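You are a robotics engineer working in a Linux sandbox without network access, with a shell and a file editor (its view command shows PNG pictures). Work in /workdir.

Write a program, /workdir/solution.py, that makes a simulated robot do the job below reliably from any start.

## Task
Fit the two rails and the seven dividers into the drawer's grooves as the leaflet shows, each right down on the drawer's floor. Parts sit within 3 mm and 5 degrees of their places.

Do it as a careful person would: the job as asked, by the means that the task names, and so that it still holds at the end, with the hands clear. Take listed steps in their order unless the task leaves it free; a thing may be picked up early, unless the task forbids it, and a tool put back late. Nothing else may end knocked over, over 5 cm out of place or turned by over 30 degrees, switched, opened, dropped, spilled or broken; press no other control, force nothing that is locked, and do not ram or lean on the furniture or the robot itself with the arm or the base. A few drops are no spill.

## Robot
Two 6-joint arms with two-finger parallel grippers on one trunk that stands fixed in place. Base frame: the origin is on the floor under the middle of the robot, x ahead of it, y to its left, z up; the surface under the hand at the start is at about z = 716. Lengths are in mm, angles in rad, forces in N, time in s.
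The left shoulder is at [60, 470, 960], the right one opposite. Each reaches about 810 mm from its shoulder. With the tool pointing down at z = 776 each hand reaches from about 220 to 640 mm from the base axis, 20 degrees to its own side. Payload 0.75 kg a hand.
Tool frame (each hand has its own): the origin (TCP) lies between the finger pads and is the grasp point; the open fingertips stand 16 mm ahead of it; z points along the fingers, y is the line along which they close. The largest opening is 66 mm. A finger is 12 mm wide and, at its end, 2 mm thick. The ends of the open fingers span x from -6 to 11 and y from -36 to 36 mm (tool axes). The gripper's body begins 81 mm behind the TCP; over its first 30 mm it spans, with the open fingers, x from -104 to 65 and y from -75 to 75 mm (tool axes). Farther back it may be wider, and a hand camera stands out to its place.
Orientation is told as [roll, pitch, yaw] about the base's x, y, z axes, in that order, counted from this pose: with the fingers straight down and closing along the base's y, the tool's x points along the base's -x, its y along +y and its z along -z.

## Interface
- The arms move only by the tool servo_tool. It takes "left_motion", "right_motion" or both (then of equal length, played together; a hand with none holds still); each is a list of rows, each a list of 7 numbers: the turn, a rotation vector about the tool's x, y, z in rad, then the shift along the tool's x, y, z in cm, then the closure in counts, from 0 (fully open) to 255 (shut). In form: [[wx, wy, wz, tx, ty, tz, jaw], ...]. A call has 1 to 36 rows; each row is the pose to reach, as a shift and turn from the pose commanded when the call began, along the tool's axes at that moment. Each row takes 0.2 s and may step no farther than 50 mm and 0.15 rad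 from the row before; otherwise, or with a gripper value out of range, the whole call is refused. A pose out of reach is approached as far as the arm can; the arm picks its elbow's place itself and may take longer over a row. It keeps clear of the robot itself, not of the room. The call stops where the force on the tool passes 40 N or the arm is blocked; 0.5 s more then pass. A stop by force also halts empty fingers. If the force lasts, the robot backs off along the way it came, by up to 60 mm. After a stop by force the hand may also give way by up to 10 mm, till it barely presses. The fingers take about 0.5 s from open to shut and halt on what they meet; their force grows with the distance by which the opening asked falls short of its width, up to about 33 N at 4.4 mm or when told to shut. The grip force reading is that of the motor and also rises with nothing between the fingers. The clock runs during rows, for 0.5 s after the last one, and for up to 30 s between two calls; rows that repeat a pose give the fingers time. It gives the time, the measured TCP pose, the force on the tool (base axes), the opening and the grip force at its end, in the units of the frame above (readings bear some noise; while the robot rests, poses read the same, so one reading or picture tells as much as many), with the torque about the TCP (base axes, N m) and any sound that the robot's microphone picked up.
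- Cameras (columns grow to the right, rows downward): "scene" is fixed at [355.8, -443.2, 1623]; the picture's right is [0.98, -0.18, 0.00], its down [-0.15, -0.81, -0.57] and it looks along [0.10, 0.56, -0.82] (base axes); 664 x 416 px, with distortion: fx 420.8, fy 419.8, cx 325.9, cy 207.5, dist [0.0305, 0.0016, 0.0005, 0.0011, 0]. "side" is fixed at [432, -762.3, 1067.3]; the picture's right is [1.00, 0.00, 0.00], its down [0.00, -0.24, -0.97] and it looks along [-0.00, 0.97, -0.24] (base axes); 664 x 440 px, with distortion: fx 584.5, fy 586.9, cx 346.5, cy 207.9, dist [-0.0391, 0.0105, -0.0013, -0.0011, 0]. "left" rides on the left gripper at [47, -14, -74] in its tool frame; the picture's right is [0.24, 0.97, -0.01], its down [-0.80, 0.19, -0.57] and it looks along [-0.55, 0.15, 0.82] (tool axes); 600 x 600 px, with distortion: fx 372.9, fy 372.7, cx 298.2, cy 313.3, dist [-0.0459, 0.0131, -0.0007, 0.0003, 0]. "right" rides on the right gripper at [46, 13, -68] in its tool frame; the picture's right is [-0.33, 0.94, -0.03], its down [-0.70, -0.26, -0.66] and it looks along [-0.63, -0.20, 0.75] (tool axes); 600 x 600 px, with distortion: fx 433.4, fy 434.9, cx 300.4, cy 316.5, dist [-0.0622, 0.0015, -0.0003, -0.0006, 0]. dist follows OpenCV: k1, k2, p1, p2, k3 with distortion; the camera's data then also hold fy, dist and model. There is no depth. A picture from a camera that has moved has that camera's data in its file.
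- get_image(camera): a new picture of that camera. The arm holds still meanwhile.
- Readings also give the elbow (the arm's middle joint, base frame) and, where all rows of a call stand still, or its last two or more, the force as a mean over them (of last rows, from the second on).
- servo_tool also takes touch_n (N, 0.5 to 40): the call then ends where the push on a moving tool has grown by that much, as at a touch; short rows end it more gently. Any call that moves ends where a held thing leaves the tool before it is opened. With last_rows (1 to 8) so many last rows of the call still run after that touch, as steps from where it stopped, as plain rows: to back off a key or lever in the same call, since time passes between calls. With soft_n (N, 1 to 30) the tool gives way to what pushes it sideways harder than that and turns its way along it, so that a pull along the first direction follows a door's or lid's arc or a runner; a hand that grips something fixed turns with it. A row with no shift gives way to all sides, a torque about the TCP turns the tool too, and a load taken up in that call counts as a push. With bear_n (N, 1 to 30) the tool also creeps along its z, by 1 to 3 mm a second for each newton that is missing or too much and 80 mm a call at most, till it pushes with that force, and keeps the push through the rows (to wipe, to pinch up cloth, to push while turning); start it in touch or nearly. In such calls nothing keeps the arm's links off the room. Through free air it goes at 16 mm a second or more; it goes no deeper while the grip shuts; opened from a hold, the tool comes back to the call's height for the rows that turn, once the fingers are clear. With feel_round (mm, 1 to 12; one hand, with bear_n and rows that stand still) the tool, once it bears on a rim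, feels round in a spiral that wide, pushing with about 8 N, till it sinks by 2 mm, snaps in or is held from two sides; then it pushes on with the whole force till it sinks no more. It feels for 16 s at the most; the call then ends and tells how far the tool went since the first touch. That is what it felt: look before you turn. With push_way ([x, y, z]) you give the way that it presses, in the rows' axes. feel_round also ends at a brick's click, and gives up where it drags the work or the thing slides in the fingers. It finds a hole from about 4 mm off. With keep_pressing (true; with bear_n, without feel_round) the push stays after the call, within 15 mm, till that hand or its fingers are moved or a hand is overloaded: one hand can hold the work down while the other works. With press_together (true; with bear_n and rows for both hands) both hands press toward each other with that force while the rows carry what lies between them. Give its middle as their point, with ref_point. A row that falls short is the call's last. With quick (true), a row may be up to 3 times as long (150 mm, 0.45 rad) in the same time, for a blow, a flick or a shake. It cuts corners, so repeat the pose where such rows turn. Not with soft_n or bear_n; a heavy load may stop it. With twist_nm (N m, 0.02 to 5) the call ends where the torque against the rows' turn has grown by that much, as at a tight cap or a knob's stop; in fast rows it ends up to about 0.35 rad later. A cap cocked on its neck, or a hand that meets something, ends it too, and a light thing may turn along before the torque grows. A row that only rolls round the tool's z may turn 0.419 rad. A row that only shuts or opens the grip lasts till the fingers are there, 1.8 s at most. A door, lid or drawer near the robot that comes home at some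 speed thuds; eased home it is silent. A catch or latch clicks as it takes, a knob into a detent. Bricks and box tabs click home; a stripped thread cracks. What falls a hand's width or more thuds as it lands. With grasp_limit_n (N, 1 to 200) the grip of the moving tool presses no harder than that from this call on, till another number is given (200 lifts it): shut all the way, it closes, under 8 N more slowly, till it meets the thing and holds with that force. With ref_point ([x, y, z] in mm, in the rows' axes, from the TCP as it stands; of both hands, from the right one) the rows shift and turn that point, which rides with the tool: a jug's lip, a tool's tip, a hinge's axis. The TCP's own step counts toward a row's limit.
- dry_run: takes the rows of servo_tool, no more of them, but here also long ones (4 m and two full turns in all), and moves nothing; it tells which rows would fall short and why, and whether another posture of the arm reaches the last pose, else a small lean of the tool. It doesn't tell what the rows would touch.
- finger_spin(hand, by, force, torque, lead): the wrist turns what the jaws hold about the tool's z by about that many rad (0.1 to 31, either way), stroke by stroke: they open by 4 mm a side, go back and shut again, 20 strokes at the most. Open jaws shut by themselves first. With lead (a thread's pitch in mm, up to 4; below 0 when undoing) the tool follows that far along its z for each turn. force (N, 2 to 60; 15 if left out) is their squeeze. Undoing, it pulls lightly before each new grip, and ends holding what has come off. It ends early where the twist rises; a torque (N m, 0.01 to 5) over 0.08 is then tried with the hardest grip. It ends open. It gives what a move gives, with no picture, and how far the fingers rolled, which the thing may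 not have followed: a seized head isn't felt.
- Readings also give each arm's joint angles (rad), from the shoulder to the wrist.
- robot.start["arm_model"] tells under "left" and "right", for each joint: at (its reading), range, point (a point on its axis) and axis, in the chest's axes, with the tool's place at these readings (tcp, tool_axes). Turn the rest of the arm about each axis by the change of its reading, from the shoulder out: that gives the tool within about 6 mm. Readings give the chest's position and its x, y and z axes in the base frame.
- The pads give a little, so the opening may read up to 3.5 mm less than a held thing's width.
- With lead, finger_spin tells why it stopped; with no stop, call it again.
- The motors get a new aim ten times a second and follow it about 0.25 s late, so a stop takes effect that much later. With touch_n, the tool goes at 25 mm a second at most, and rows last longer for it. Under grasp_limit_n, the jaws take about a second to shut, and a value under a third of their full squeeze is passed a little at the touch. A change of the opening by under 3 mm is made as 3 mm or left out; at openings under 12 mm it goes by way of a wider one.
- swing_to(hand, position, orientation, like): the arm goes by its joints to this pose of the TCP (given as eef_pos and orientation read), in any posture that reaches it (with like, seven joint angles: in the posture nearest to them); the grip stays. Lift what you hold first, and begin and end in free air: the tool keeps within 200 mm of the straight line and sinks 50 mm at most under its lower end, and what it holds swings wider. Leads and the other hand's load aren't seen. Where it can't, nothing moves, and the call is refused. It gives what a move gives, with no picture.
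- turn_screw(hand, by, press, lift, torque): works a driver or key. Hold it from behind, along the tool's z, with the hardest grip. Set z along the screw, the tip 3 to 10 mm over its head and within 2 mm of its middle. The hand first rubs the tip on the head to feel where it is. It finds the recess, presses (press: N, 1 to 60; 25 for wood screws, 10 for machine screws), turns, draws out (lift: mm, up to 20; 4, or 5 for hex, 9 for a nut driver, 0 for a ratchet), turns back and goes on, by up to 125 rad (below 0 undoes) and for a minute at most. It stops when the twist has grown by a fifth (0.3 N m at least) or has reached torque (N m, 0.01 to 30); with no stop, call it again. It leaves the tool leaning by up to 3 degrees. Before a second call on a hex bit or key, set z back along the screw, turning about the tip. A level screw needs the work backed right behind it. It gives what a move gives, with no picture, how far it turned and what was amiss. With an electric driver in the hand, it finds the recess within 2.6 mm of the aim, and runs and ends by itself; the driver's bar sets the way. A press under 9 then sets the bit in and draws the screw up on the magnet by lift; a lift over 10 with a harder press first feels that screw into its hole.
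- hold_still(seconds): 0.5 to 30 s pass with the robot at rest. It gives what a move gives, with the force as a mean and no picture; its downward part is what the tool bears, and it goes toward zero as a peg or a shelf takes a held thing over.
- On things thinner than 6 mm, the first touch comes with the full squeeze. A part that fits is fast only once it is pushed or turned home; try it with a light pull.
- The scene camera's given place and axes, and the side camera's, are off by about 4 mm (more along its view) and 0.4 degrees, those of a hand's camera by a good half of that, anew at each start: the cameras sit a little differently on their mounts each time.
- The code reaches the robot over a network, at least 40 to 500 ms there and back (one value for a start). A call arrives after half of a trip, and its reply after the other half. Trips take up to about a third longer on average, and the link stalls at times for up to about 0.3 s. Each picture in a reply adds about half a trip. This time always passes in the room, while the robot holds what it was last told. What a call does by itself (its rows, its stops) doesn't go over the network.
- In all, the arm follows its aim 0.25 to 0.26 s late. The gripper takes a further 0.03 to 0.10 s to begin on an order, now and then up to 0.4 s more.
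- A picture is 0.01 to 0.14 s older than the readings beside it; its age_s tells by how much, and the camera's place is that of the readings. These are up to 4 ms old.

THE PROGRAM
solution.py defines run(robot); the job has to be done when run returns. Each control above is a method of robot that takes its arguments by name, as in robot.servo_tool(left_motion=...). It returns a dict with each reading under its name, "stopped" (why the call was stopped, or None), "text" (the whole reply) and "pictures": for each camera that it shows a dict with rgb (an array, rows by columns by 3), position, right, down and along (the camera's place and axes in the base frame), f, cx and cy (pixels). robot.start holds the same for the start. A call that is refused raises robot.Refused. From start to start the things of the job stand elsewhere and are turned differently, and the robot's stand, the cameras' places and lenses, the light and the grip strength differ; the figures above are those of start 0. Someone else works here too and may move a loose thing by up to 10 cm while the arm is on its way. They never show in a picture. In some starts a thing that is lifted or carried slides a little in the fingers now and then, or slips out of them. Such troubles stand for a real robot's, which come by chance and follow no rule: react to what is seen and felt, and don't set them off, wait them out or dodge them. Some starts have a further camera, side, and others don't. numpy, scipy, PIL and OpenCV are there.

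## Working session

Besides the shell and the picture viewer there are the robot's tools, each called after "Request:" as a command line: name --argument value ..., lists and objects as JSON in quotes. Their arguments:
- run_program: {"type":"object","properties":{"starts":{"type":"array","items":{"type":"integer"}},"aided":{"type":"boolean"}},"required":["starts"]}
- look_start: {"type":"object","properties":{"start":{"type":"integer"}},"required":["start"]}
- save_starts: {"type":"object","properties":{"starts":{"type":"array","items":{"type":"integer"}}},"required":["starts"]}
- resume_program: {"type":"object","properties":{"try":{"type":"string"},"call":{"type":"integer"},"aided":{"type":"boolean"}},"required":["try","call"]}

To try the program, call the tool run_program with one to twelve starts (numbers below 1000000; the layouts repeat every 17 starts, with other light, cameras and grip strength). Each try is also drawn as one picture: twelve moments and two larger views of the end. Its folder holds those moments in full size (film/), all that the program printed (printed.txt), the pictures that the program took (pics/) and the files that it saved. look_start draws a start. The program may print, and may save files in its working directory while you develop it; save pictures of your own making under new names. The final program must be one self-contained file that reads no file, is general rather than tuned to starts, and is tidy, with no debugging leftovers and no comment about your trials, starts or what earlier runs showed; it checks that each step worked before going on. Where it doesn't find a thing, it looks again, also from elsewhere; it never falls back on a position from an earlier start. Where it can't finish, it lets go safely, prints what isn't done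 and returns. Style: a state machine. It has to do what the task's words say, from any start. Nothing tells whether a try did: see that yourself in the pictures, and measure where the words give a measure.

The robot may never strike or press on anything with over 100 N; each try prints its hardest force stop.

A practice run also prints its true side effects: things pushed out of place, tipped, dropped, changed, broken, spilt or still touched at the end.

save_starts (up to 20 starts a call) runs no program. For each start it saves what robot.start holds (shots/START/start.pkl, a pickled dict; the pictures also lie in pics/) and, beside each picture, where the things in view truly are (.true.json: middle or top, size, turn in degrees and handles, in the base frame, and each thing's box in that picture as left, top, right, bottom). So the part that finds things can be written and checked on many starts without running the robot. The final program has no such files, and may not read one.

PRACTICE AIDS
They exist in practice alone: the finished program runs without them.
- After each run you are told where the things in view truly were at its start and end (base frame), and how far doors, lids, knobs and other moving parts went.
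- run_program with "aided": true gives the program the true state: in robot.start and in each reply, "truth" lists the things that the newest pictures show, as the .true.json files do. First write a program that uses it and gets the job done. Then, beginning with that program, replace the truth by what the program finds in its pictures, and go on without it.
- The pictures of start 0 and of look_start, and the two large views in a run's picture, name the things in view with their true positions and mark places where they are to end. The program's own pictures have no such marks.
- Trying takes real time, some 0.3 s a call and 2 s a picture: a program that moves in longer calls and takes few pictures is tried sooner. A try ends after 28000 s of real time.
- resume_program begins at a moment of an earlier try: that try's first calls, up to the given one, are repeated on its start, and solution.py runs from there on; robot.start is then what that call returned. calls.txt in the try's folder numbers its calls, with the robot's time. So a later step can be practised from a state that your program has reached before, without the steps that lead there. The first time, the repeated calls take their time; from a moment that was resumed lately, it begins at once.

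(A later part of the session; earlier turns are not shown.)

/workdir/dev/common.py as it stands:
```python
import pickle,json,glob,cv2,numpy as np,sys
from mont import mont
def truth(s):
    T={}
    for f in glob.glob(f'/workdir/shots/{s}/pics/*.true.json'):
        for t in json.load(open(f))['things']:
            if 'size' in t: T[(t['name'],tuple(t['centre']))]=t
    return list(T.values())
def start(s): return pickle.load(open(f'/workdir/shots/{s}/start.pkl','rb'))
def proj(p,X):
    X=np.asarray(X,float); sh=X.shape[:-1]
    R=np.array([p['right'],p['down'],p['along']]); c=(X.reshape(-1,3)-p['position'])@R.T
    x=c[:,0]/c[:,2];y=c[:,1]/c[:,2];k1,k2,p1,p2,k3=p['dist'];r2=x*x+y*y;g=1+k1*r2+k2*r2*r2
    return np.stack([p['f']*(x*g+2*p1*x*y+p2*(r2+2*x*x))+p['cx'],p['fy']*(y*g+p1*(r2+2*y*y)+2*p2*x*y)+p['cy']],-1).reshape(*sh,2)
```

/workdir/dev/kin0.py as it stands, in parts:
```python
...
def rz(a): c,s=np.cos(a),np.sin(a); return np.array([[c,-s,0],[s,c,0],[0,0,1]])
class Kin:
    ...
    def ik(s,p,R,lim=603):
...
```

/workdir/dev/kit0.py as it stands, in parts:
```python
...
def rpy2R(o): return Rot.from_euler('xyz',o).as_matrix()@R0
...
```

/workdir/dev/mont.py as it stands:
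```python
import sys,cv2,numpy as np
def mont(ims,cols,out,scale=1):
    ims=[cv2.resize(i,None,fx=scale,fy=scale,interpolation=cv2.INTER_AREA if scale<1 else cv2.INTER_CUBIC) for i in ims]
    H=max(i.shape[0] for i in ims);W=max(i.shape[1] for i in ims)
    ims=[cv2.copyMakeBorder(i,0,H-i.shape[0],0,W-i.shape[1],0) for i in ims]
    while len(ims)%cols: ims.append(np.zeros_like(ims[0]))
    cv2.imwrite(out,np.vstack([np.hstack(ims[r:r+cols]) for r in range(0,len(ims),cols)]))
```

View /workdir/view/a.png

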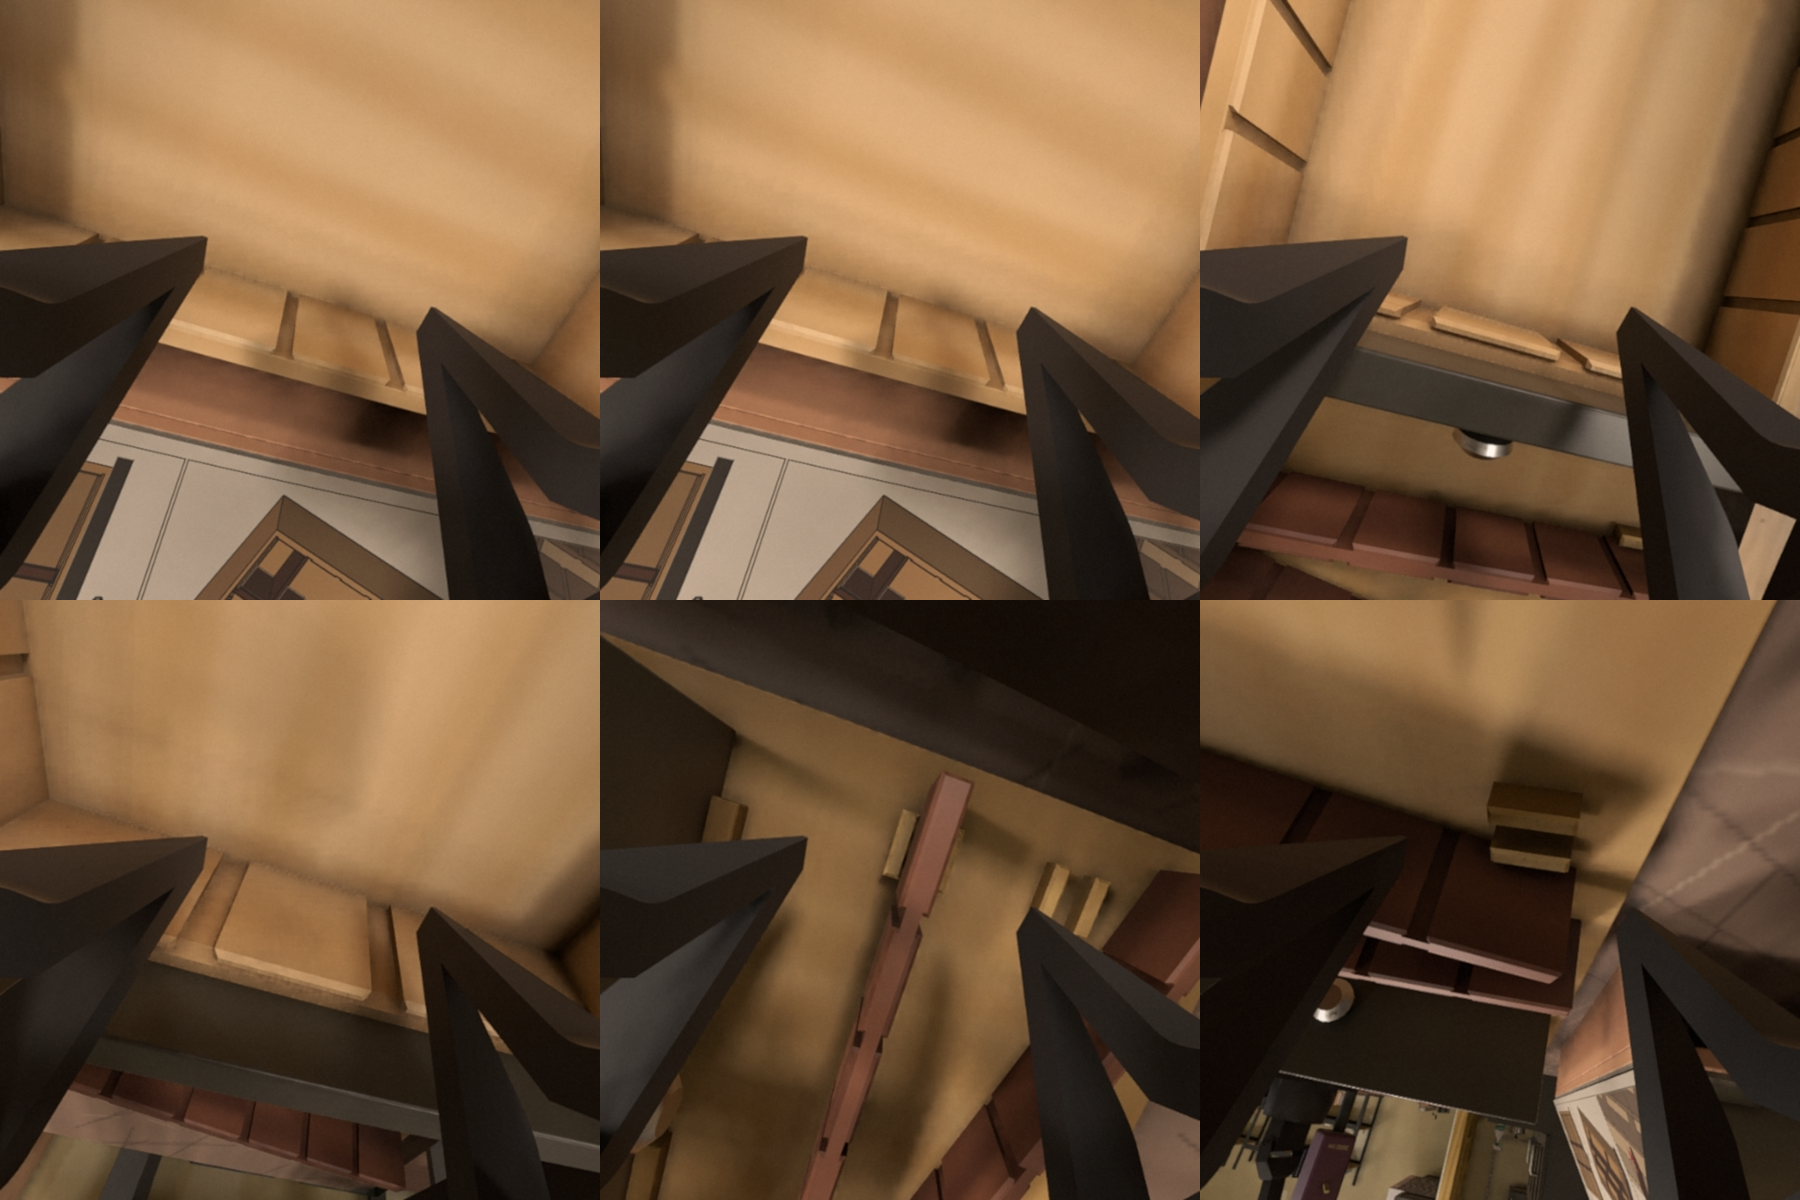

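View /workdir/view/b.png

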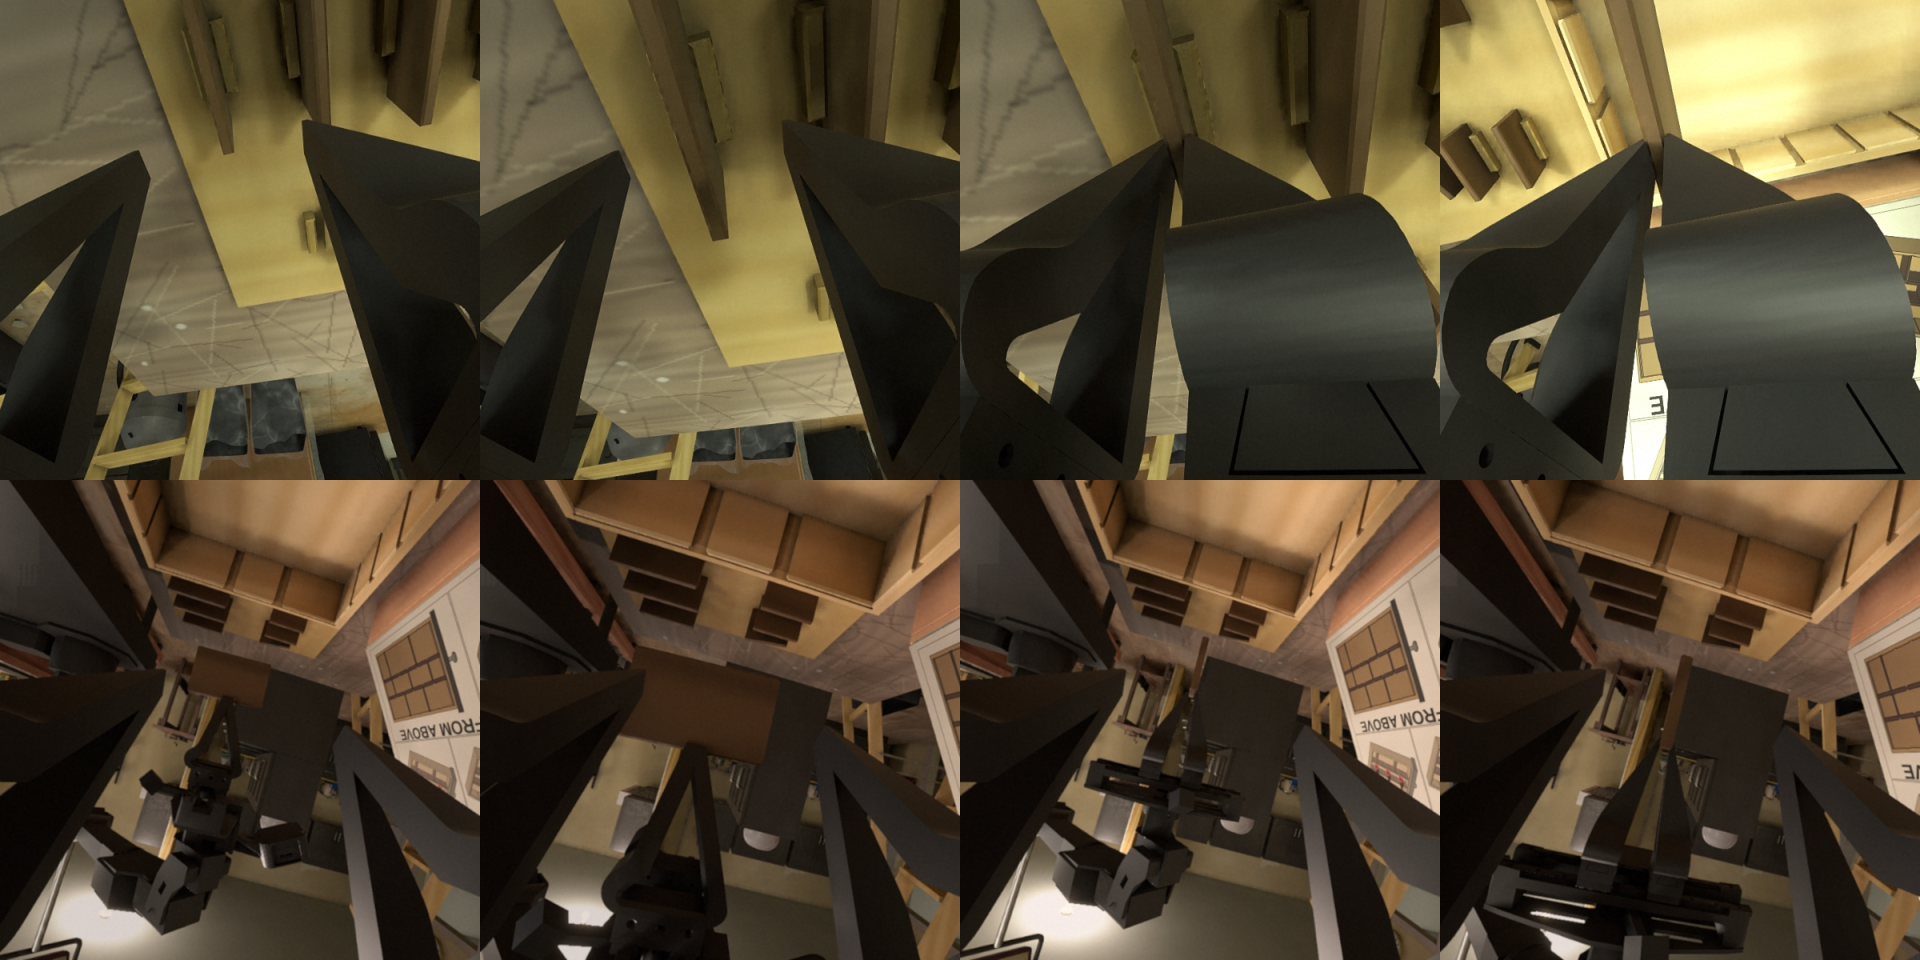

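View /workdir/view/c.png

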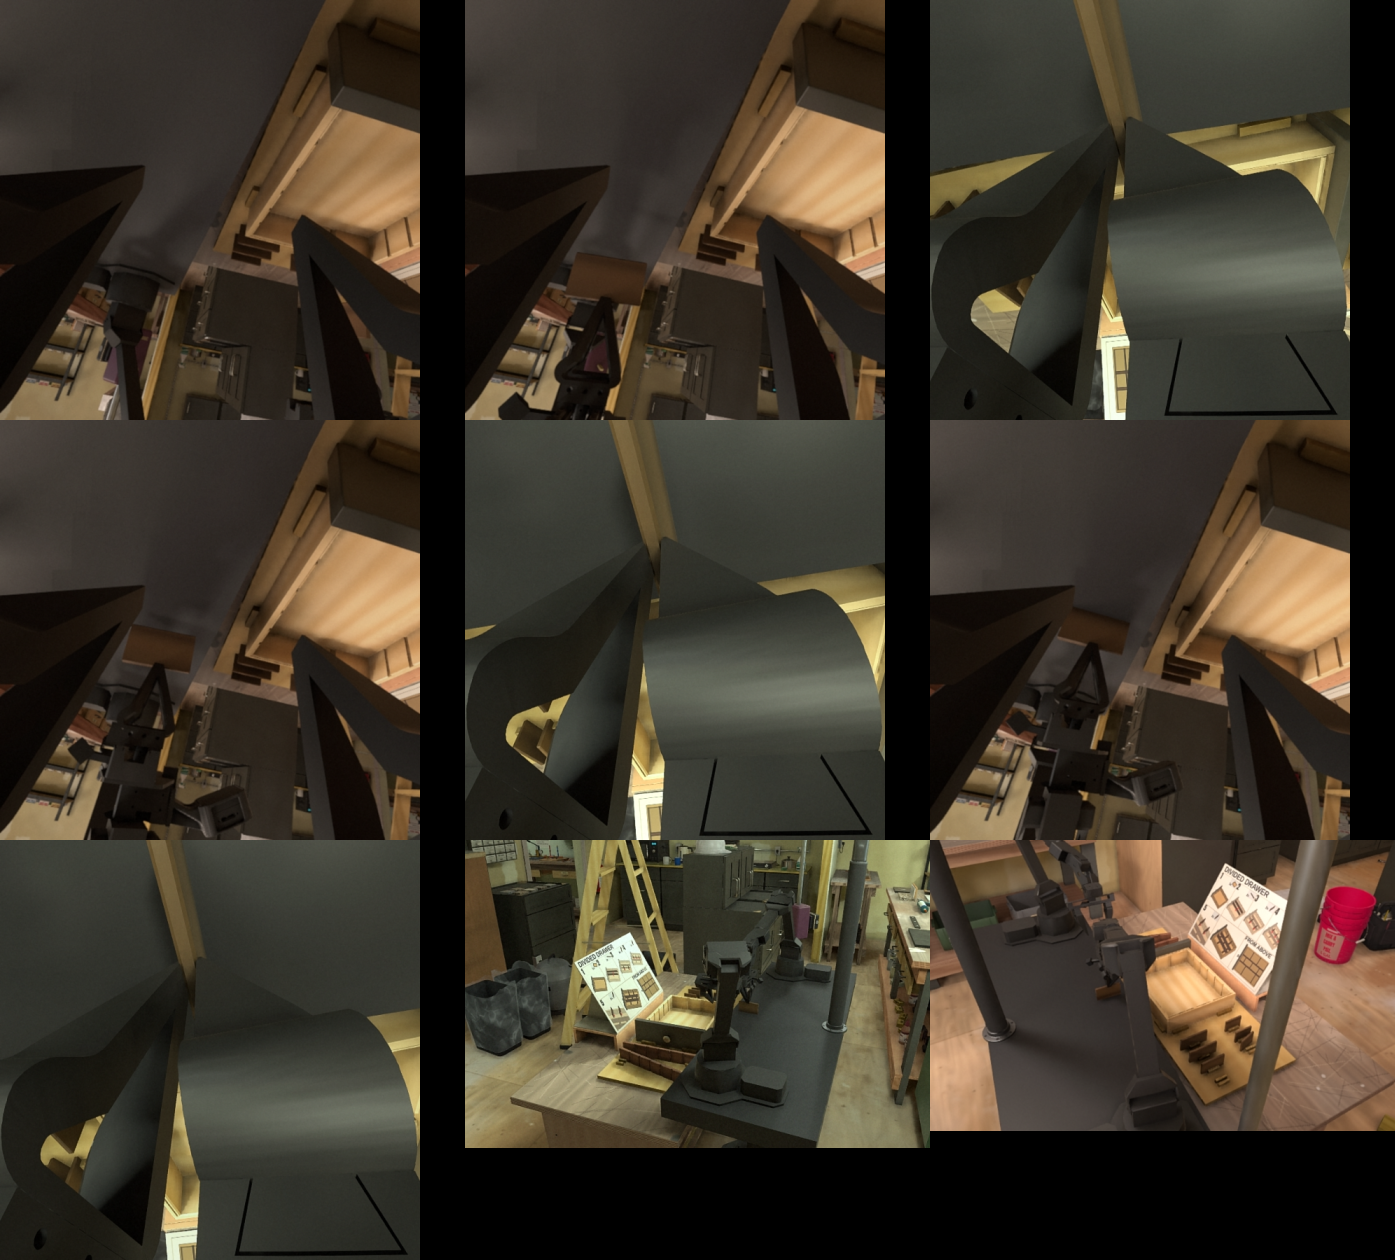

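```bash
cd /workdir; sed -n '46p;63,72p' runs/004_start9/printed.txt | cut -c1-700; cat > dev/t2.py <<'EOF'
from common import *
from kin0 import *
from kit0 import rpy2R
import matplotlib; matplotlib.use('Agg'); import matplotlib.pyplot as plt
EOF
python3 dev/t2.py; cat > dev/t2.py <<'EOF'
from common import *
from kin0 import *
from kit0 import rpy2R
np.set_printoptions(precision=1,suppress=True,linewidth=160)
L=pickle.load(open('runs/004_start9/log.pkl','rb'))
ims=[l[2]['pictures'][l[1]]['rgb'][:,:,::-1].copy() for l in L]
def crop(i,x,y,w,g=1):
    c=ims[i][y:y+w,x:x+w].astype(float); c=(c/np.percentile(c,99.5)).clip(0,1)**g*255
    return cv2.resize(c.astype(np.uint8),(500,500),interpolation=cv2.INTER_CUBIC)
mont([crop(0,260,290,150),crop(2,170,260,150),crop(2,0,60,120),crop(3,310,290,130),crop(4,250,250,120),crop(4,200,400,170),crop(5,150,290,120,.7),crop(13,200,300,230,.5)],4,'view/a.png')
H=pickle.load(open('runs/004_start9/hyst.pkl','rb')); k=Kin(start(9)['arm_model']['left'],None)
q0=H[0][0]
for q,r in H:
    m=k.ik(r['left_eef_pos'],rpy2R(r['left_orientation'])); j=np.array(r['left_joint angles'])[[0,1,3,4,5,6]]*[-1,1,1,-1,1,-1]+[0,-1.3748,-0.196,0,0,0]
    print(f'{(q-q0)[0]*1000:4.0f}',((j-q0)*1000*[1,1,-1,1,1,1]).round().astype(int))
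EOF
python3 dev/t2.py | paste - - 
```

```text
right cmd [130   0 850] [0. 0. 0.] err [ 1.   2.3 33.8] [ 0.009 -0.019  0.007] F [0.4, 1.1, 3.0] w 4.7 stop stopped in row 10 (right hand): the force on the tool changed by as much as was asked; the commanded pose now lies on the row's line, as far along as the tool got t 71.0 pics [] 2.8
right_elbow: [88.0, -276.0, 1193.8]
right joints allow a turn about the tool's z of: [1.571, -4.363]
chest position: [0.1, -0.0, 960.0]
chest axes: [[1.0, 0.0, 0.0], [0.0, 1.0, 0.0], [0.0, 0.0, 1.0]]
stopped in row 10 (right hand): the force on the tool changed by as much as was asked; the commanded pose now lies on the row's line, as far along as the tool got
snap 19 platform left 1.1
snap 20 platform right 0.9
snap 21  side 1.4
snap 22  scene 0.8
{'stopped': None, 'text': "left hand would fall short: row 1 (row 1: the arm would meet the robot's body; short by 673.0 mm and 0.0 rad; no clear posture reaches the last pose from here)", 'left hand would fall short': "row 1 (row 1: the arm would meet the robot's body; short by 673.0 mm and 0.0 rad; no clear posture reaches the last pose from here)", 'truth': [{'name': 'grooved rail', 'centre': [351.0, 292.0, 754.0], 'size': [284.0, 11.0, 46.0], 'yaw': -176.0, 'tilt': 0, 'foot_top_z': [731.0, 777.0]}, {'name': 'grooved rail', 'centre': [341.0, 369.0, 754.0], 'size': [284.0, 11.0, 46.0], 'yaw': 169.0, 'tilt': 0, 'foot_top_z': [731.0, 777.0]}, {'name': 'long divider', 'centre': [305.0, -195.0
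   0 [ 1 -9  3 -9  9 15]	   4 [ 5 -2  6 -5 11 15]
   8 [10  0  8 -5 11 15]	  12 [15  7 13 -2 18 19]
  16 [19  9 15  2 22 22]	  20 [22  9 15  7 20 29]
  24 [24 14 18  9 23 31]	  28 [31 19 24 12 30 33]
  32 [33 26 31 23 37 38]	  36 [36 30 34 26 39 41]
  40 [43 31 38 26 41 47]	  36 [43 31 38 26 41 47]
  32 [43 31 38 24 35 47]	  28 [36 31 36 24 30 43]
  24 [33 31 27 14 23 38]	  20 [29 30 27 14 22 36]
  16 [24 30 25 14 20 29]	  12 [22 26 24  7 15 24]
   8 [17 26 24  7 15 20]	   4 [13 17 15  0  6 20]
   0 [ 6 17 15  0  6 13]	  -4 [ 5 10 11 -5  1  6]
  -8 [  3   9  10 -14   1   5]	 -12 [ -4   0   1 -21  -6  -1]
 -16 [ -4  -2  -3 -21  -8  -1]	 -20 [ -9  -5  -8 -26 -19  -1]
 -24 [-15  -5  -8 -26 -19  -6]	 -28 [-16 -14 -16 -31 -27 -13]
 -32 [-22 -16 -18 -38 -27 -16]	 -36 [-23 -23 -23 -44 -34 -16]
 -40 [-29 -26 -27 -44 -34 -20]	 -36 [-29 -26 -27 -44 -34 -20]
 -32 [-29 -26 -27 -37 -33 -20]	 -28 [-29 -26 -27 -37 -33 -20]
 -24 [-22 -26 -27 -33 -20 -18]	 -20 [-16 -26 -25 -33 -20 -13]
 -16 [-13 -24 -22 -26 -19 -13]	 -12 [-11 -19 -18 -24 -13  -4]
  -8 [ -6 -14 -11 -21  -3  -2]	  -4 [ -1 -14 -11 -21  -3   3]
   0 [  3  -7  -3 -16   1  12]	   4 [ 6 -3  1 -9  4 12]
   8 [ 8  0  3 -3  9 13]	  12 [15  2  4 -3  9 19]
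  16 [17  9 11  7 18 20]	  20 [22 14 17  9 23 24]
  20 [22 14 17  9 25 24]	  20 [22 14 17  9 25 24]
  21 [22 16 20  9 25 24]	  22 [22 16 20  9 27 24]
  23 [26 16 20  9 27 26]	  24 [27 17 22  9 27 29]
  25 [27 17 22 14 27 33]	  26 [27 17 22 14 27 33]
  60 [62 54 57 49 56 62]	  60 [62 54 59 51 56 62]
   0 [ 6 17 10 -7  1 15]	   0 [ 6 17  8 -9 -1 13]
  30 [33 19 17 19 25 36]	  30 [33 19 18 19 27 36]Traceback (most recent call last):
  File "/workdir/dev/t2.py", line 4, in <module>
    import matplotlib; matplotlib.use('Agg'); import matplotlib.pyplot as plt
    ^^^^^^^^^^^^^^^^^
ModuleNotFoundError: No module named 'matplotlib'
```

View /workdir/view/a.png

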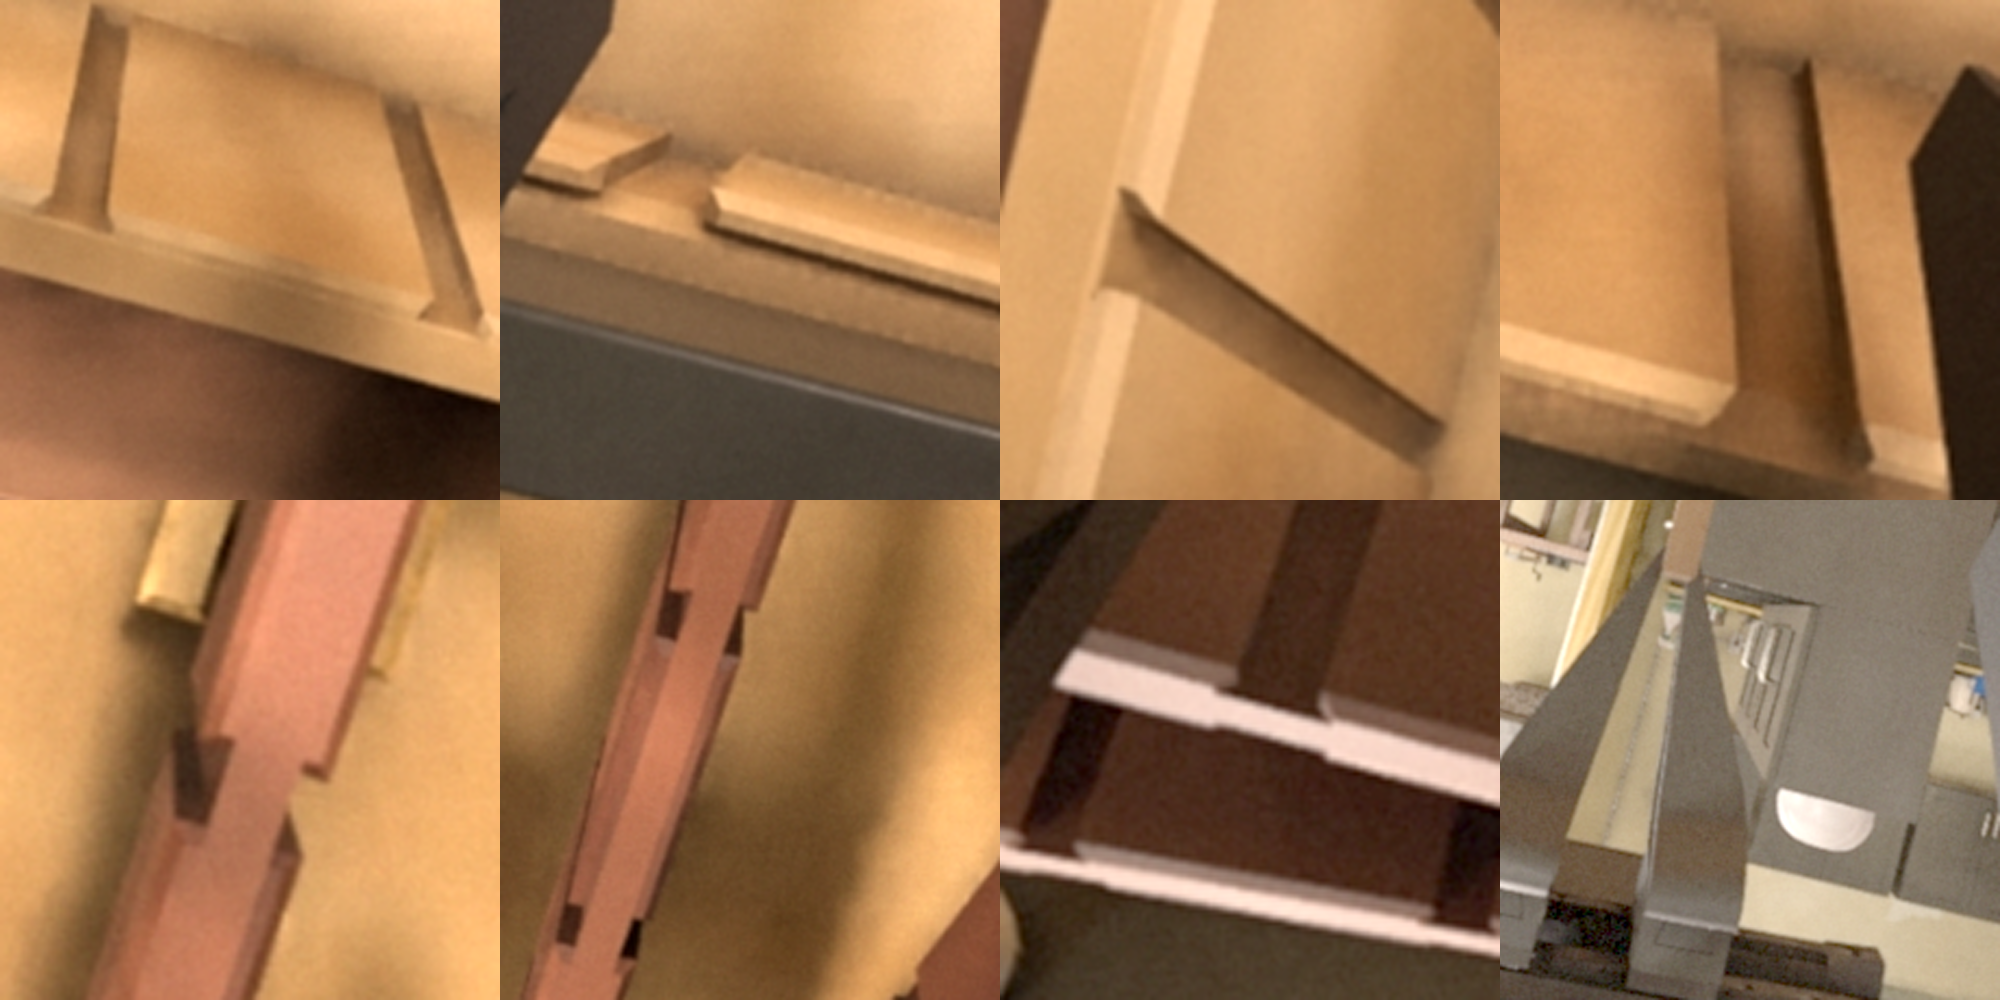

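```bash
cd /workdir; cat > dev/t2.py <<'EOF'
from common import *
from kin0 import *
from kit0 import rpy2R
np.set_printoptions(precision=1,suppress=True,linewidth=160,floatmode='fixed')
H=pickle.load(open('runs/004_start9/hyst.pkl','rb')); k=Kin(start(9)['arm_model']['left'],None)
q0=H[0][0]
for q,r in H:
    m=k.ik(r['left_eef_pos'],rpy2R(r['left_orientation']))
    print(f'{(q-q0)[0]*1000:4.0f}',' '.join(f'{x:5.1f}' for x in ((m-q)*1000*[1,1,-1,1,1,1])))
EOF
python3 dev/t2.py > /tmp/o; pr -2 -t -w 100 /tmp/o
```

```text
   0  -0.1  -8.6   2.5	-7.2   8.2  13.5	   -40	10.8  15.0  12.9  -3.5	 4.6  18.7
   4  -0.1  -6.9   0.9	-8.4   5.7  10.5	   -36	 6.8  11.0   8.9  -7.5	 0.6  14.7
   8   1.3  -8.2  -0.7 -11.4   3.3   6.6	   -32	 2.1   5.5   2.8  -3.8	-2.8  11.1
  12   2.3  -5.3   1.2 -12.3   6.0   4.4	   -28	-0.4   2.2  -0.1  -8.4	-4.3   6.7
  16   3.1  -7.0  -2.5 -14.1   5.4   4.5	   -24	 2.2  -1.4  -2.8  -7.9	 3.0   3.4
  20   1.6 -11.2  -7.1 -12.9  -1.8   8.1	   -20	 2.7  -5.1  -6.1 -12.0	-0.3   5.9
  24   1.3  -9.7  -7.2 -15.3  -1.1   7.3	   -16	 1.8  -7.4  -6.0  -9.2	-3.0   1.5
  28   2.8  -8.9  -6.1 -17.1   0.6   4.1	   -12	 0.1  -6.5  -6.2  -9.7	-1.1   4.3
  32   0.1  -6.5  -2.9	-8.6   3.8   4.0	    -8	 1.3  -6.5  -3.1 -12.5	 4.4   3.9
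  36   0.1  -5.8  -2.9	-9.9   0.8   4.0	    -4	 3.0  -9.7  -7.3 -16.5	-0.6   5.6
  40   3.5  -9.7  -5.3 -13.8  -1.9   5.5	     0	 1.7  -6.7  -3.7 -13.4	-0.8   8.6
  36   7.5  -5.7  -1.4	-9.7   2.1  11.4	     4	 1.0  -7.9  -3.7 -11.9	-2.0   5.9
  32  11.2   0.0   4.7	-6.3   2.2  14.3	     8	 0.4  -8.7  -5.5 -11.1	 1.9   4.6
  28   8.2   3.0   6.1	-4.5   0.8  13.9	    12	 2.7  -9.4  -8.1 -16.4	-2.5   6.4
  24   7.6   8.1   3.6	-9.5  -0.3  12.5	    16	 0.5  -7.3  -5.5  -7.4	 1.3   2.4
  20   8.8  10.6   7.8	-5.3   2.0  13.6	    20	 1.9  -6.4  -4.3  -9.2	 3.0   2.1
  16   7.1  13.3   9.2	-1.6   3.3  11.9	    20	 1.9  -6.4  -4.3  -9.2	 3.0   2.1
  12  10.0  14.8  11.4	-4.7   1.6  10.3	    20	 1.9  -6.4  -4.3  -9.2	 3.0   2.1
   8   9.1  18.4  17.2	-0.7   7.9   9.5	    21	 0.9  -6.1  -2.6 -10.2	 3.4   1.1
   4   9.1  12.9   8.9	-3.2  -0.9  13.8	    22	-0.1  -6.8  -2.8 -11.2	 2.9   0.1
   0   5.7  17.2  13.7	 0.7   3.6  12.4	    23	 1.2  -7.8  -4.1 -12.1	 1.6   1.4
  -4   7.7  14.6  13.6	-1.3   4.1   7.6	    24	 2.8  -6.6  -3.3 -14.4	 1.8   3.4
  -8  10.5  17.0  17.5	-6.5   9.0  12.9	    25	 2.0  -6.9  -4.0 -10.7	-0.2   7.0
 -12   6.8  11.3  10.8	-7.1   3.0  10.9	    26	 1.2  -7.7  -4.6 -11.7	-1.0   6.1
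 -16  10.8  15.0  13.9	-4.5   8.0  15.5	    60	 1.6  -6.4  -3.8 -11.6	-4.3   1.4
 -20  10.5  14.5  11.0	-5.1   0.6  16.1	    60	 0.8  -5.3  -2.1  -8.7	-4.1  -0.4
 -24  10.3  17.5  14.7	-2.7   3.8  18.5	     0	 5.9  17.8   9.9  -6.8	-0.1  15.5
 -28  11.0  13.0  10.1	-3.0  -0.0  14.0	     0	 6.3  17.2   8.3  -9.2	-1.6  14.8
 -32  10.4  16.4  13.1	-5.7   4.5  14.9	    30	 2.5 -10.9 -14.5 -10.4	-6.6   4.5
 -36  12.3  13.4  11.0	-6.8   1.2  18.0	    30	 2.8 -10.9 -14.4 -10.4	-6.5   4.8
```

```bash
cd /workdir; cat > dev/vis0.py <<'EOF'
import numpy as np, cv2
from scipy.spatial import cKDTree
from scipy.spatial.transform import Rotation as Rot
from scipy.ndimage import map_coordinates
def pose(R=None,p=(0,0,0)):
    T=np.eye(4); T[:3,3]=p
    if R is not None: T[:3,:3]=R
    return T
def inv(T): return pose(T[:3,:3].T,-T[:3,:3].T@T[:3,3])
def app(T,X): return X@T[:3,:3].T+T[:3,3]
def expm(v): return pose(cv2.Rodrigues(np.array(v[3:],float))[0],v[:3])
def logm(T): return np.r_[T[:3,3],Rot.from_matrix(T[:3,:3]).as_rotvec()]
class Pic:
    def __init__(s,p):
        s.rgb=p['rgb']; s.h,s.w=s.rgb.shape[:2]; s.f=np.array([p['f'],p['fy']]); s.c=np.array([p['cx'],p['cy']]); s.k=np.array(p['dist'])
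        U,_,V=np.linalg.svd(np.array([p['right'],p['down'],p['along']]).T); s.T=pose(U@V,p['position'])
        g=cv2.GaussianBlur(s.rgb.astype(np.float32),(0,0),0.9)
        gx=cv2.Scharr(g,-1,1,0)/32; gy=cv2.Scharr(g,-1,0,1)/32
        a,b,c=(gx*gx).sum(2),(gy*gy).sum(2),(gx*gy).sum(2)
        A,B,C=[cv2.GaussianBlur(v,(0,0),1.3) for v in(a,b,c)]
        th=0.5*np.arctan2(2*C,A-B); nx,ny=np.cos(th),np.sin(th)
        mag=np.sqrt(np.maximum(a*nx*nx+b*ny*ny+2*c*nx*ny,0))
        X,Y=np.meshgrid(np.arange(s.w,dtype=np.float32),np.arange(s.h,dtype=np.float32))
        m1=cv2.remap(mag,X+nx,Y+ny,cv2.INTER_LINEAR); m0=cv2.remap(mag,X-nx,Y-ny,cv2.INTER_LINEAR)
        w1=cv2.remap(mag,X+3*nx,Y+3*ny,cv2.INTER_LINEAR); w0=cv2.remap(mag,X-3*nx,Y-3*ny,cv2.INTER_LINEAR)
        sharp=mag-np.minimum(w0,w1)
        s.noise=np.median(mag); coh=np.hypot(A-B,2*C)/(A+B+1e-9)
        ok=(mag>m1)&(mag>=m0)&(sharp>max(2.2*s.noise,1.2))&(coh>0.7)&(sharp>0.35*mag)
        ok[:3]=ok[-3:]=False; ok[:,:3]=ok[:,-3:]=False
        s.n=np.stack([nx[ok],ny[ok]],1).astype(float)
        off=0.5*(m0[ok]-m1[ok])/(m0[ok]-2*mag[ok]+m1[ok])
        s.e=np.stack([X[ok],Y[ok]],1)+s.n*off[:,None]; s.m=sharp[ok]
        s.wt=s.m/(s.m+max(4*s.noise,3.))
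        s.maps={}
    def proj(s,C):
        z=np.maximum(C[...,2],1e-3); x=C[...,0]/z;y=C[...,1]/z;k1,k2,p1,p2,k3=s.k;r2=np.minimum(x*x+y*y,2.5);g=1+k1*r2+k2*r2*r2
        return np.stack([x*g+2*p1*x*y+p2*(r2+2*x*x),y*g+p1*(r2+2*y*y)+2*p2*x*y],-1)*s.f+s.c
    def field(s,sig):
        if sig not in s.maps:
            th=np.arctan2(s.n[:,1],s.n[:,0]); M=np.zeros((12,s.h,s.w),np.float32); ij=np.rint(s.e).astype(int)
            for b in range(12):
                sel=np.abs(np.sin(th-b*np.pi/12))<0.25
                for lv in(0.,0.65):
                    im=np.ones((s.h,s.w),np.uint8); k=sel&(s.wt>lv); im[ij[k,1],ij[k,0]]=0
                    M[b]+=0.5*np.exp(-0.5*(np.minimum(cv2.distanceTransform(im,cv2.DIST_L2,3),100)/sig)**2)
            s.maps[sig]=M
        return s.maps[sig]
    def support(s,P,D,sig):
        uv=s.proj(P); t=s.proj(P+D)-uv; b=np.rint(np.arctan2(t[...,0],-t[...,1])/np.pi*12).astype(int)%12
        ij=np.rint(np.clip(uv,-1,5000)).astype(int); ok=(ij[...,0]>=0)&(ij[...,0]<s.w)&(ij[...,1]>=0)&(ij[...,1]<s.h)&(P[...,2]>5)
        return s.field(sig)[b,ij[...,1]*ok,ij[...,0]*ok]*ok,ok
class Shape:
    def __init__(s): s.E=[];s.B=[];s.tag=[]
    def line(s,a,b,tag=''): s.E.append([a,b]); s.tag.append(tag)
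    def ring(s,x0,x1,y0,y1,z,tag=''):
        c=[(x0,y0,z),(x1,y0,z),(x1,y1,z),(x0,y1,z)]
        for i in range(4): s.line(c[i],c[i-1],tag)
    def box(s,x0,x1,y0,y1,z0,z1,solid=True,tag=''):
        s.ring(x0,x1,y0,y1,z0,tag+'bot'); s.ring(x0,x1,y0,y1,z1,tag+'top')
        for x in(x0,x1):
            for y in(y0,y1): s.line((x,y,z0),(x,y,z1),tag+'vert')
        if solid: s.solid((x0,y0,z0),(x1,y1,z1))
    def solid(s,a,b): s.B.append([np.minimum(a,b),np.maximum(a,b)])
    def pad(s,axis,back,face,a,b,z0,z1,cw,ch,tag='',backline=True):
        P=(lambda d,t,z:(d,t,z)) if axis==0 else (lambda d,t,z:(t,d,z))
        top=face+np.sign(back-face)*cw; zc=z1-ch
        s.line(P(face,a,z0),P(face,b,z0),tag+'foot'); s.line(P(face,a,zc),P(face,b,zc),tag+'sh'); s.line(P(top,a+cw,z1),P(top,b-cw,z1),tag+'top')
        if backline: s.line(P(back,a,zc),P(back,b,zc),tag+'back'); k=back-np.sign(back-face)*cw; s.line(P(k,a+cw,z1),P(k,b-cw,z1),tag+'back2')
        for t,u in((a,a+cw),(b,b-cw)):
            s.line(P(face,t,z0),P(face,t,zc),tag+'lip'); s.line(P(back,t,z0),P(back,t,zc),tag+'root'); s.line(P(face,t,zc),P(top,u,z1),tag+'c')
            s.line(P(face,t,zc),P(back,t,zc),tag+'c'); s.line(P(top,u,z1),P(back,u,z1),tag+'c')
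        s.solid(P(back,a,z0),P(face,b,zc)); s.solid(P(back,a+cw,zc-1),P(top,b-cw,z1))
    def done(s): s.E=np.array(s.E,float); s.B=np.array(s.B,float); s.tag=np.array(s.tag); return s
def blocked(o,P,B,shrink=0.03):
    d=(P-o).astype(np.float32); d[np.abs(d)<1e-6]=1e-6; r=1/d
    lo=(B[:,0]+shrink-o).astype(np.float32); hi=(B[:,1]-shrink-o).astype(np.float32)
    t0=np.zeros((len(P),len(B)),np.float32); t1=t0+1
    for k in range(3):
        a=r[:,k,None]*lo[:,k]; b=r[:,k,None]*hi[:,k]
        t0=np.maximum(t0,np.minimum(a,b)); t1=np.minimum(t1,np.maximum(a,b))
    return (t0<t1).any(1)
def samples(pic,bodies,k,mask=None,step=1.5):
    sh,T=bodies[k]; L=np.linalg.norm(sh.E[:,1]-sh.E[:,0],axis=1); n=np.maximum((L/step).astype(int),1)
    idx=np.repeat(np.arange(len(L)),n); t=(np.arange(n.sum())-np.repeat(np.cumsum(n)-n,n)+0.5)/n[idx]
    C=app(T,sh.E[idx,0]+(sh.E[idx,1]-sh.E[idx,0])*t[:,None]); uv=pic.proj(C)
    ok=(C[:,2]>10)&(uv>=2).all(1)&(uv[:,0]<pic.w-3)&(uv[:,1]<pic.h-3)
    if mask is not None: ok[ok]=~mask[uv[ok,1].astype(int),uv[ok,0].astype(int)]
    for s2,T2 in bodies:
        I=inv(T2); ok[ok]=~blocked(I[:3,3],app(I,C[ok]),s2.B)
    return idx[ok],t[ok]
def pts(sh,idx,t):
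    d=sh.E[idx,1]-sh.E[idx,0]; return sh.E[idx,0]+d*t[:,None],d/np.linalg.norm(d,axis=1)[:,None]
def match(pic,C,D,rad):
    uv=pic.proj(C); t=pic.proj(C+D*0.2)-uv; t/=np.linalg.norm(t,axis=1)[:,None]+1e-12; n=np.stack([-t[:,1],t[:,0]],1)
    R=rad+2.5; key=lambda u,n:np.c_[u,(n[:,0]**2-n[:,1]**2)*R*1.5,2*n[:,0]*n[:,1]*R*1.5]
    d,j=cKDTree(key(uv,n)).query(key(pic.e,pic.n),k=4,distance_upper_bound=R*1.1)
    i=np.nonzero(np.isfinite(d[:,0]))[0]; j=j[i]; j=np.where(j<len(uv),j,j[:,:1])
    r=((pic.e[i,None]-uv[j])*n[j]).sum(2); b=np.abs(r).argmin(1); j=j[np.arange(len(i)),b]; r=r[np.arange(len(i)),b]
    ok=(np.abs(r)<rad)&(np.abs((pic.n[i]*n[j]).sum(1))>0.965)
    return i[ok],j[ok],n[j[ok]],r[ok]
EOF
cat > dev/geo.py <<'EOF'
from common import *
from vis0 import *
from kin0 import rz
from kit0 import rpy2R
G=dict(hw=123.7,hl=148.2,wt=8.7,H=72.,fl=7.,pd=3.,ph=60.,gw=7.2,rw=13.,pitch=48.,r1=-24.,r2=41.,cw=1.3,ch=3.,ft=15.,fw=144.5,fh=96.,bl=433.,bw=163.5,bt=14.,by=0.,RL=147.5,RT=5.8,RC=2.9,RH=48.,rgw=7.2,rcw=1.3,rch=3.,epd=3.,eph=60.,fz=0.)
def drawer(g):
    globals().update(g); s=Shape()
    s.box(-hw-wt,hw+wt,-hl-wt,hl+wt,0,H,False,'out'); s.box(-hw,hw,-hl,hl,fl,H,False,'in'); s.solid((-hw-wt,-hl-wt,0),(hw+wt,hl+wt,fl))
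    s.box(-fw,fw,hl+wt,hl+wt+ft,fz,fh,tag='front'); s.box(-bw,bw,by-bl,by+bl,-bt,0,tag='board')
    for sg in(-1,1):
        s.solid((sg*hw,-hl-wt,0),(sg*(hw+wt),hl+wt,H)); s.solid((-hw-wt,sg*hl,0),(hw+wt,sg*(hl+wt),H))
        e=[-hl]+[k*pitch+d*gw/2 for k in range(-2,3) for d in(-1,1)]+[hl]
        for a,b in zip(e[::2],e[1::2]): s.pad(0,sg*hw,sg*(hw-pd),a,b,fl,ph,cw,ch,'side')
        e=[-hw,r1-rw/2,r1+rw/2,r2-rw/2,r2+rw/2,hw]
        for a,b in zip(e[::2],e[1::2]): s.pad(1,sg*hl,sg*(hl-epd),a,b,fl,eph,cw,ch,'end')
    return s.done()
def rail(g):
    globals().update(g); s=Shape(); s.solid((-RL,-RC,0),(RL,RC,RH))
    for sg in(-1,1):
        e=[-RL]+[k*pitch+d*rgw/2 for k in range(-2,3) for d in(-1,1)]+[RL]
        for a,b in zip(e[::2],e[1::2]): s.pad(1,sg*RC,sg*RT,a,b,0,RH,rcw,rch,'r',False)
        for k in range(-2,3): s.line((k*pitch-rgw/2-rcw,sg*RC,RH),(k*pitch+rgw/2+rcw,sg*RC,RH),'rcore')
        s.line((sg*RL,-RC,RH),(sg*RL,RC,RH),'rend'); s.line((sg*RL,-RT,0),(sg*RL,RT,0),'rend')
    return s.done()
def scaled(sh,k): sh.E=sh.E*k; sh.B=sh.B*k; return sh
def dark(pic): return cv2.erode((cv2.GaussianBlur(pic.rgb,(0,0),1.5).max(2)<55).astype(np.uint8),np.ones((7,7)))>0
def coarse(pic,sh,T,piv,mask):
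    rng=np.random.default_rng(0)
    for sig,sp in((12,1.),(12,.5),(6,.3),(6,.15),(3,.08)):
        idx,t=samples(pic,[(sh,T)],0,mask,5); X,D=pts(sh,idx,t); keep=np.linalg.norm(sh.E[idx,1]-sh.E[idx,0],axis=1)>15
        C=app(T,X[keep]); D=D[keep]@T[:3,:3].T
        if len(C)<10: return T
        k=rng.permutation(len(C))[:400]; C=C[k];D=D[k]
        w=rng.normal(size=(1500,3))*0.03*sp; tr=rng.normal(size=(1500,3))*12*sp; w[0]=0;tr[0]=0; R=Rot.from_rotvec(w).as_matrix(); c=C.mean(0)
        sc,ok=pic.support((C-c)@R.transpose(0,2,1)+c+tr[:,None],D@R.transpose(0,2,1),sig); b=sc.mean(1).argmax()
        T=pose(R[b],c+tr[b]-R[b]@c)@T
    return T
def jac(pic,C,n):
    g=np.stack([((pic.proj(C+e*0.01)-pic.proj(C))*n).sum(1)*100 for e in np.eye(3)],1)
    return np.c_[g,np.cross(C,g)]
def refine(pic,sh,T,mask,rads=(8,6,4,3,2,2,1.5,1.5),others=()):
    for rad in rads:
        idx,t=samples(pic,[(sh,T),*others],0,mask); X,D=pts(sh,idx,t)
        if len(X)<10: return T,0,0
        for it in range(2):
            C=app(T,X); i,j,n,r=match(pic,C,D@T[:3,:3].T,rad); J=jac(pic,C[j],n); w=pic.wt[i]*(1-(r/rad)**2)**2
            T=expm(np.linalg.solve(J.T@(J*w[:,None])+np.diag([1]*3+[1e4]*3)*rad,J.T@(w*r)))@T
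    return T,w.sum(),np.sqrt((w*r*r).sum()/(w.sum()+1e-9))
def draw(pic,bodies,mask=None,z=2):
    im=cv2.resize(pic.rgb[:,:,::-1].copy(),None,fx=z,fy=z,interpolation=cv2.INTER_CUBIC)
    e=np.rint((pic.e+.5)*z-.5).astype(int); im[e[:,1],e[:,0]]=(255,0,0)
    for k,(sh,T) in enumerate(bodies):
        X,_=pts(sh,*samples(pic,bodies,k,mask,0.7)); e=np.rint((pic.proj(app(T,X))+.5)*z-.5).astype(int); im[e[:,1],e[:,0]]=(0,255,0)
    return im
def boardpose(s):
    b=[t for t in truth(s) if 'board' in t['name']][0]; d=[t for t in truth(s) if 'cutlery' in t['name']][0]
    return pose(rz(np.radians(b['yaw']+90)),[*b['centre'][:2],d['foot_top_z'][0]]),b['size'][0]/866
if __name__=='__main__':
    L=pickle.load(open('runs/002_start0/log.pkl','rb')); W,sc=boardpose(0); sh=drawer(G); ims=[]
    for k in(0,3):
        pic=Pic(L[k][2]['pictures'][L[k][1]]); m=dark(pic); T=coarse(pic,sh,inv(pic.T)@W,None,m); T,a,b=refine(pic,sh,T,m); print(k,len(pic.e),pic.noise,a,b,logm(inv(pic.T)@W@inv(T)).round(3))
        ims.append(draw(pic,[(sh,T)],m,1.6))
    mont(ims,2,'view/a.png')
EOF
time python3 dev/geo.py
```

```text
0 20729 1.6852899 1335.7042109864192 0.35847501845569807 [-2.381  6.71  -1.999  0.054  0.039 -0.05 ]
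3 15058 1.5837426 2199.1071529894934 0.4827930788036714 [ 1.544  2.084 -2.447  0.034  0.005 -0.048]
real	0m3.081s
user	0m2.908s
sys	0m0.328s
```

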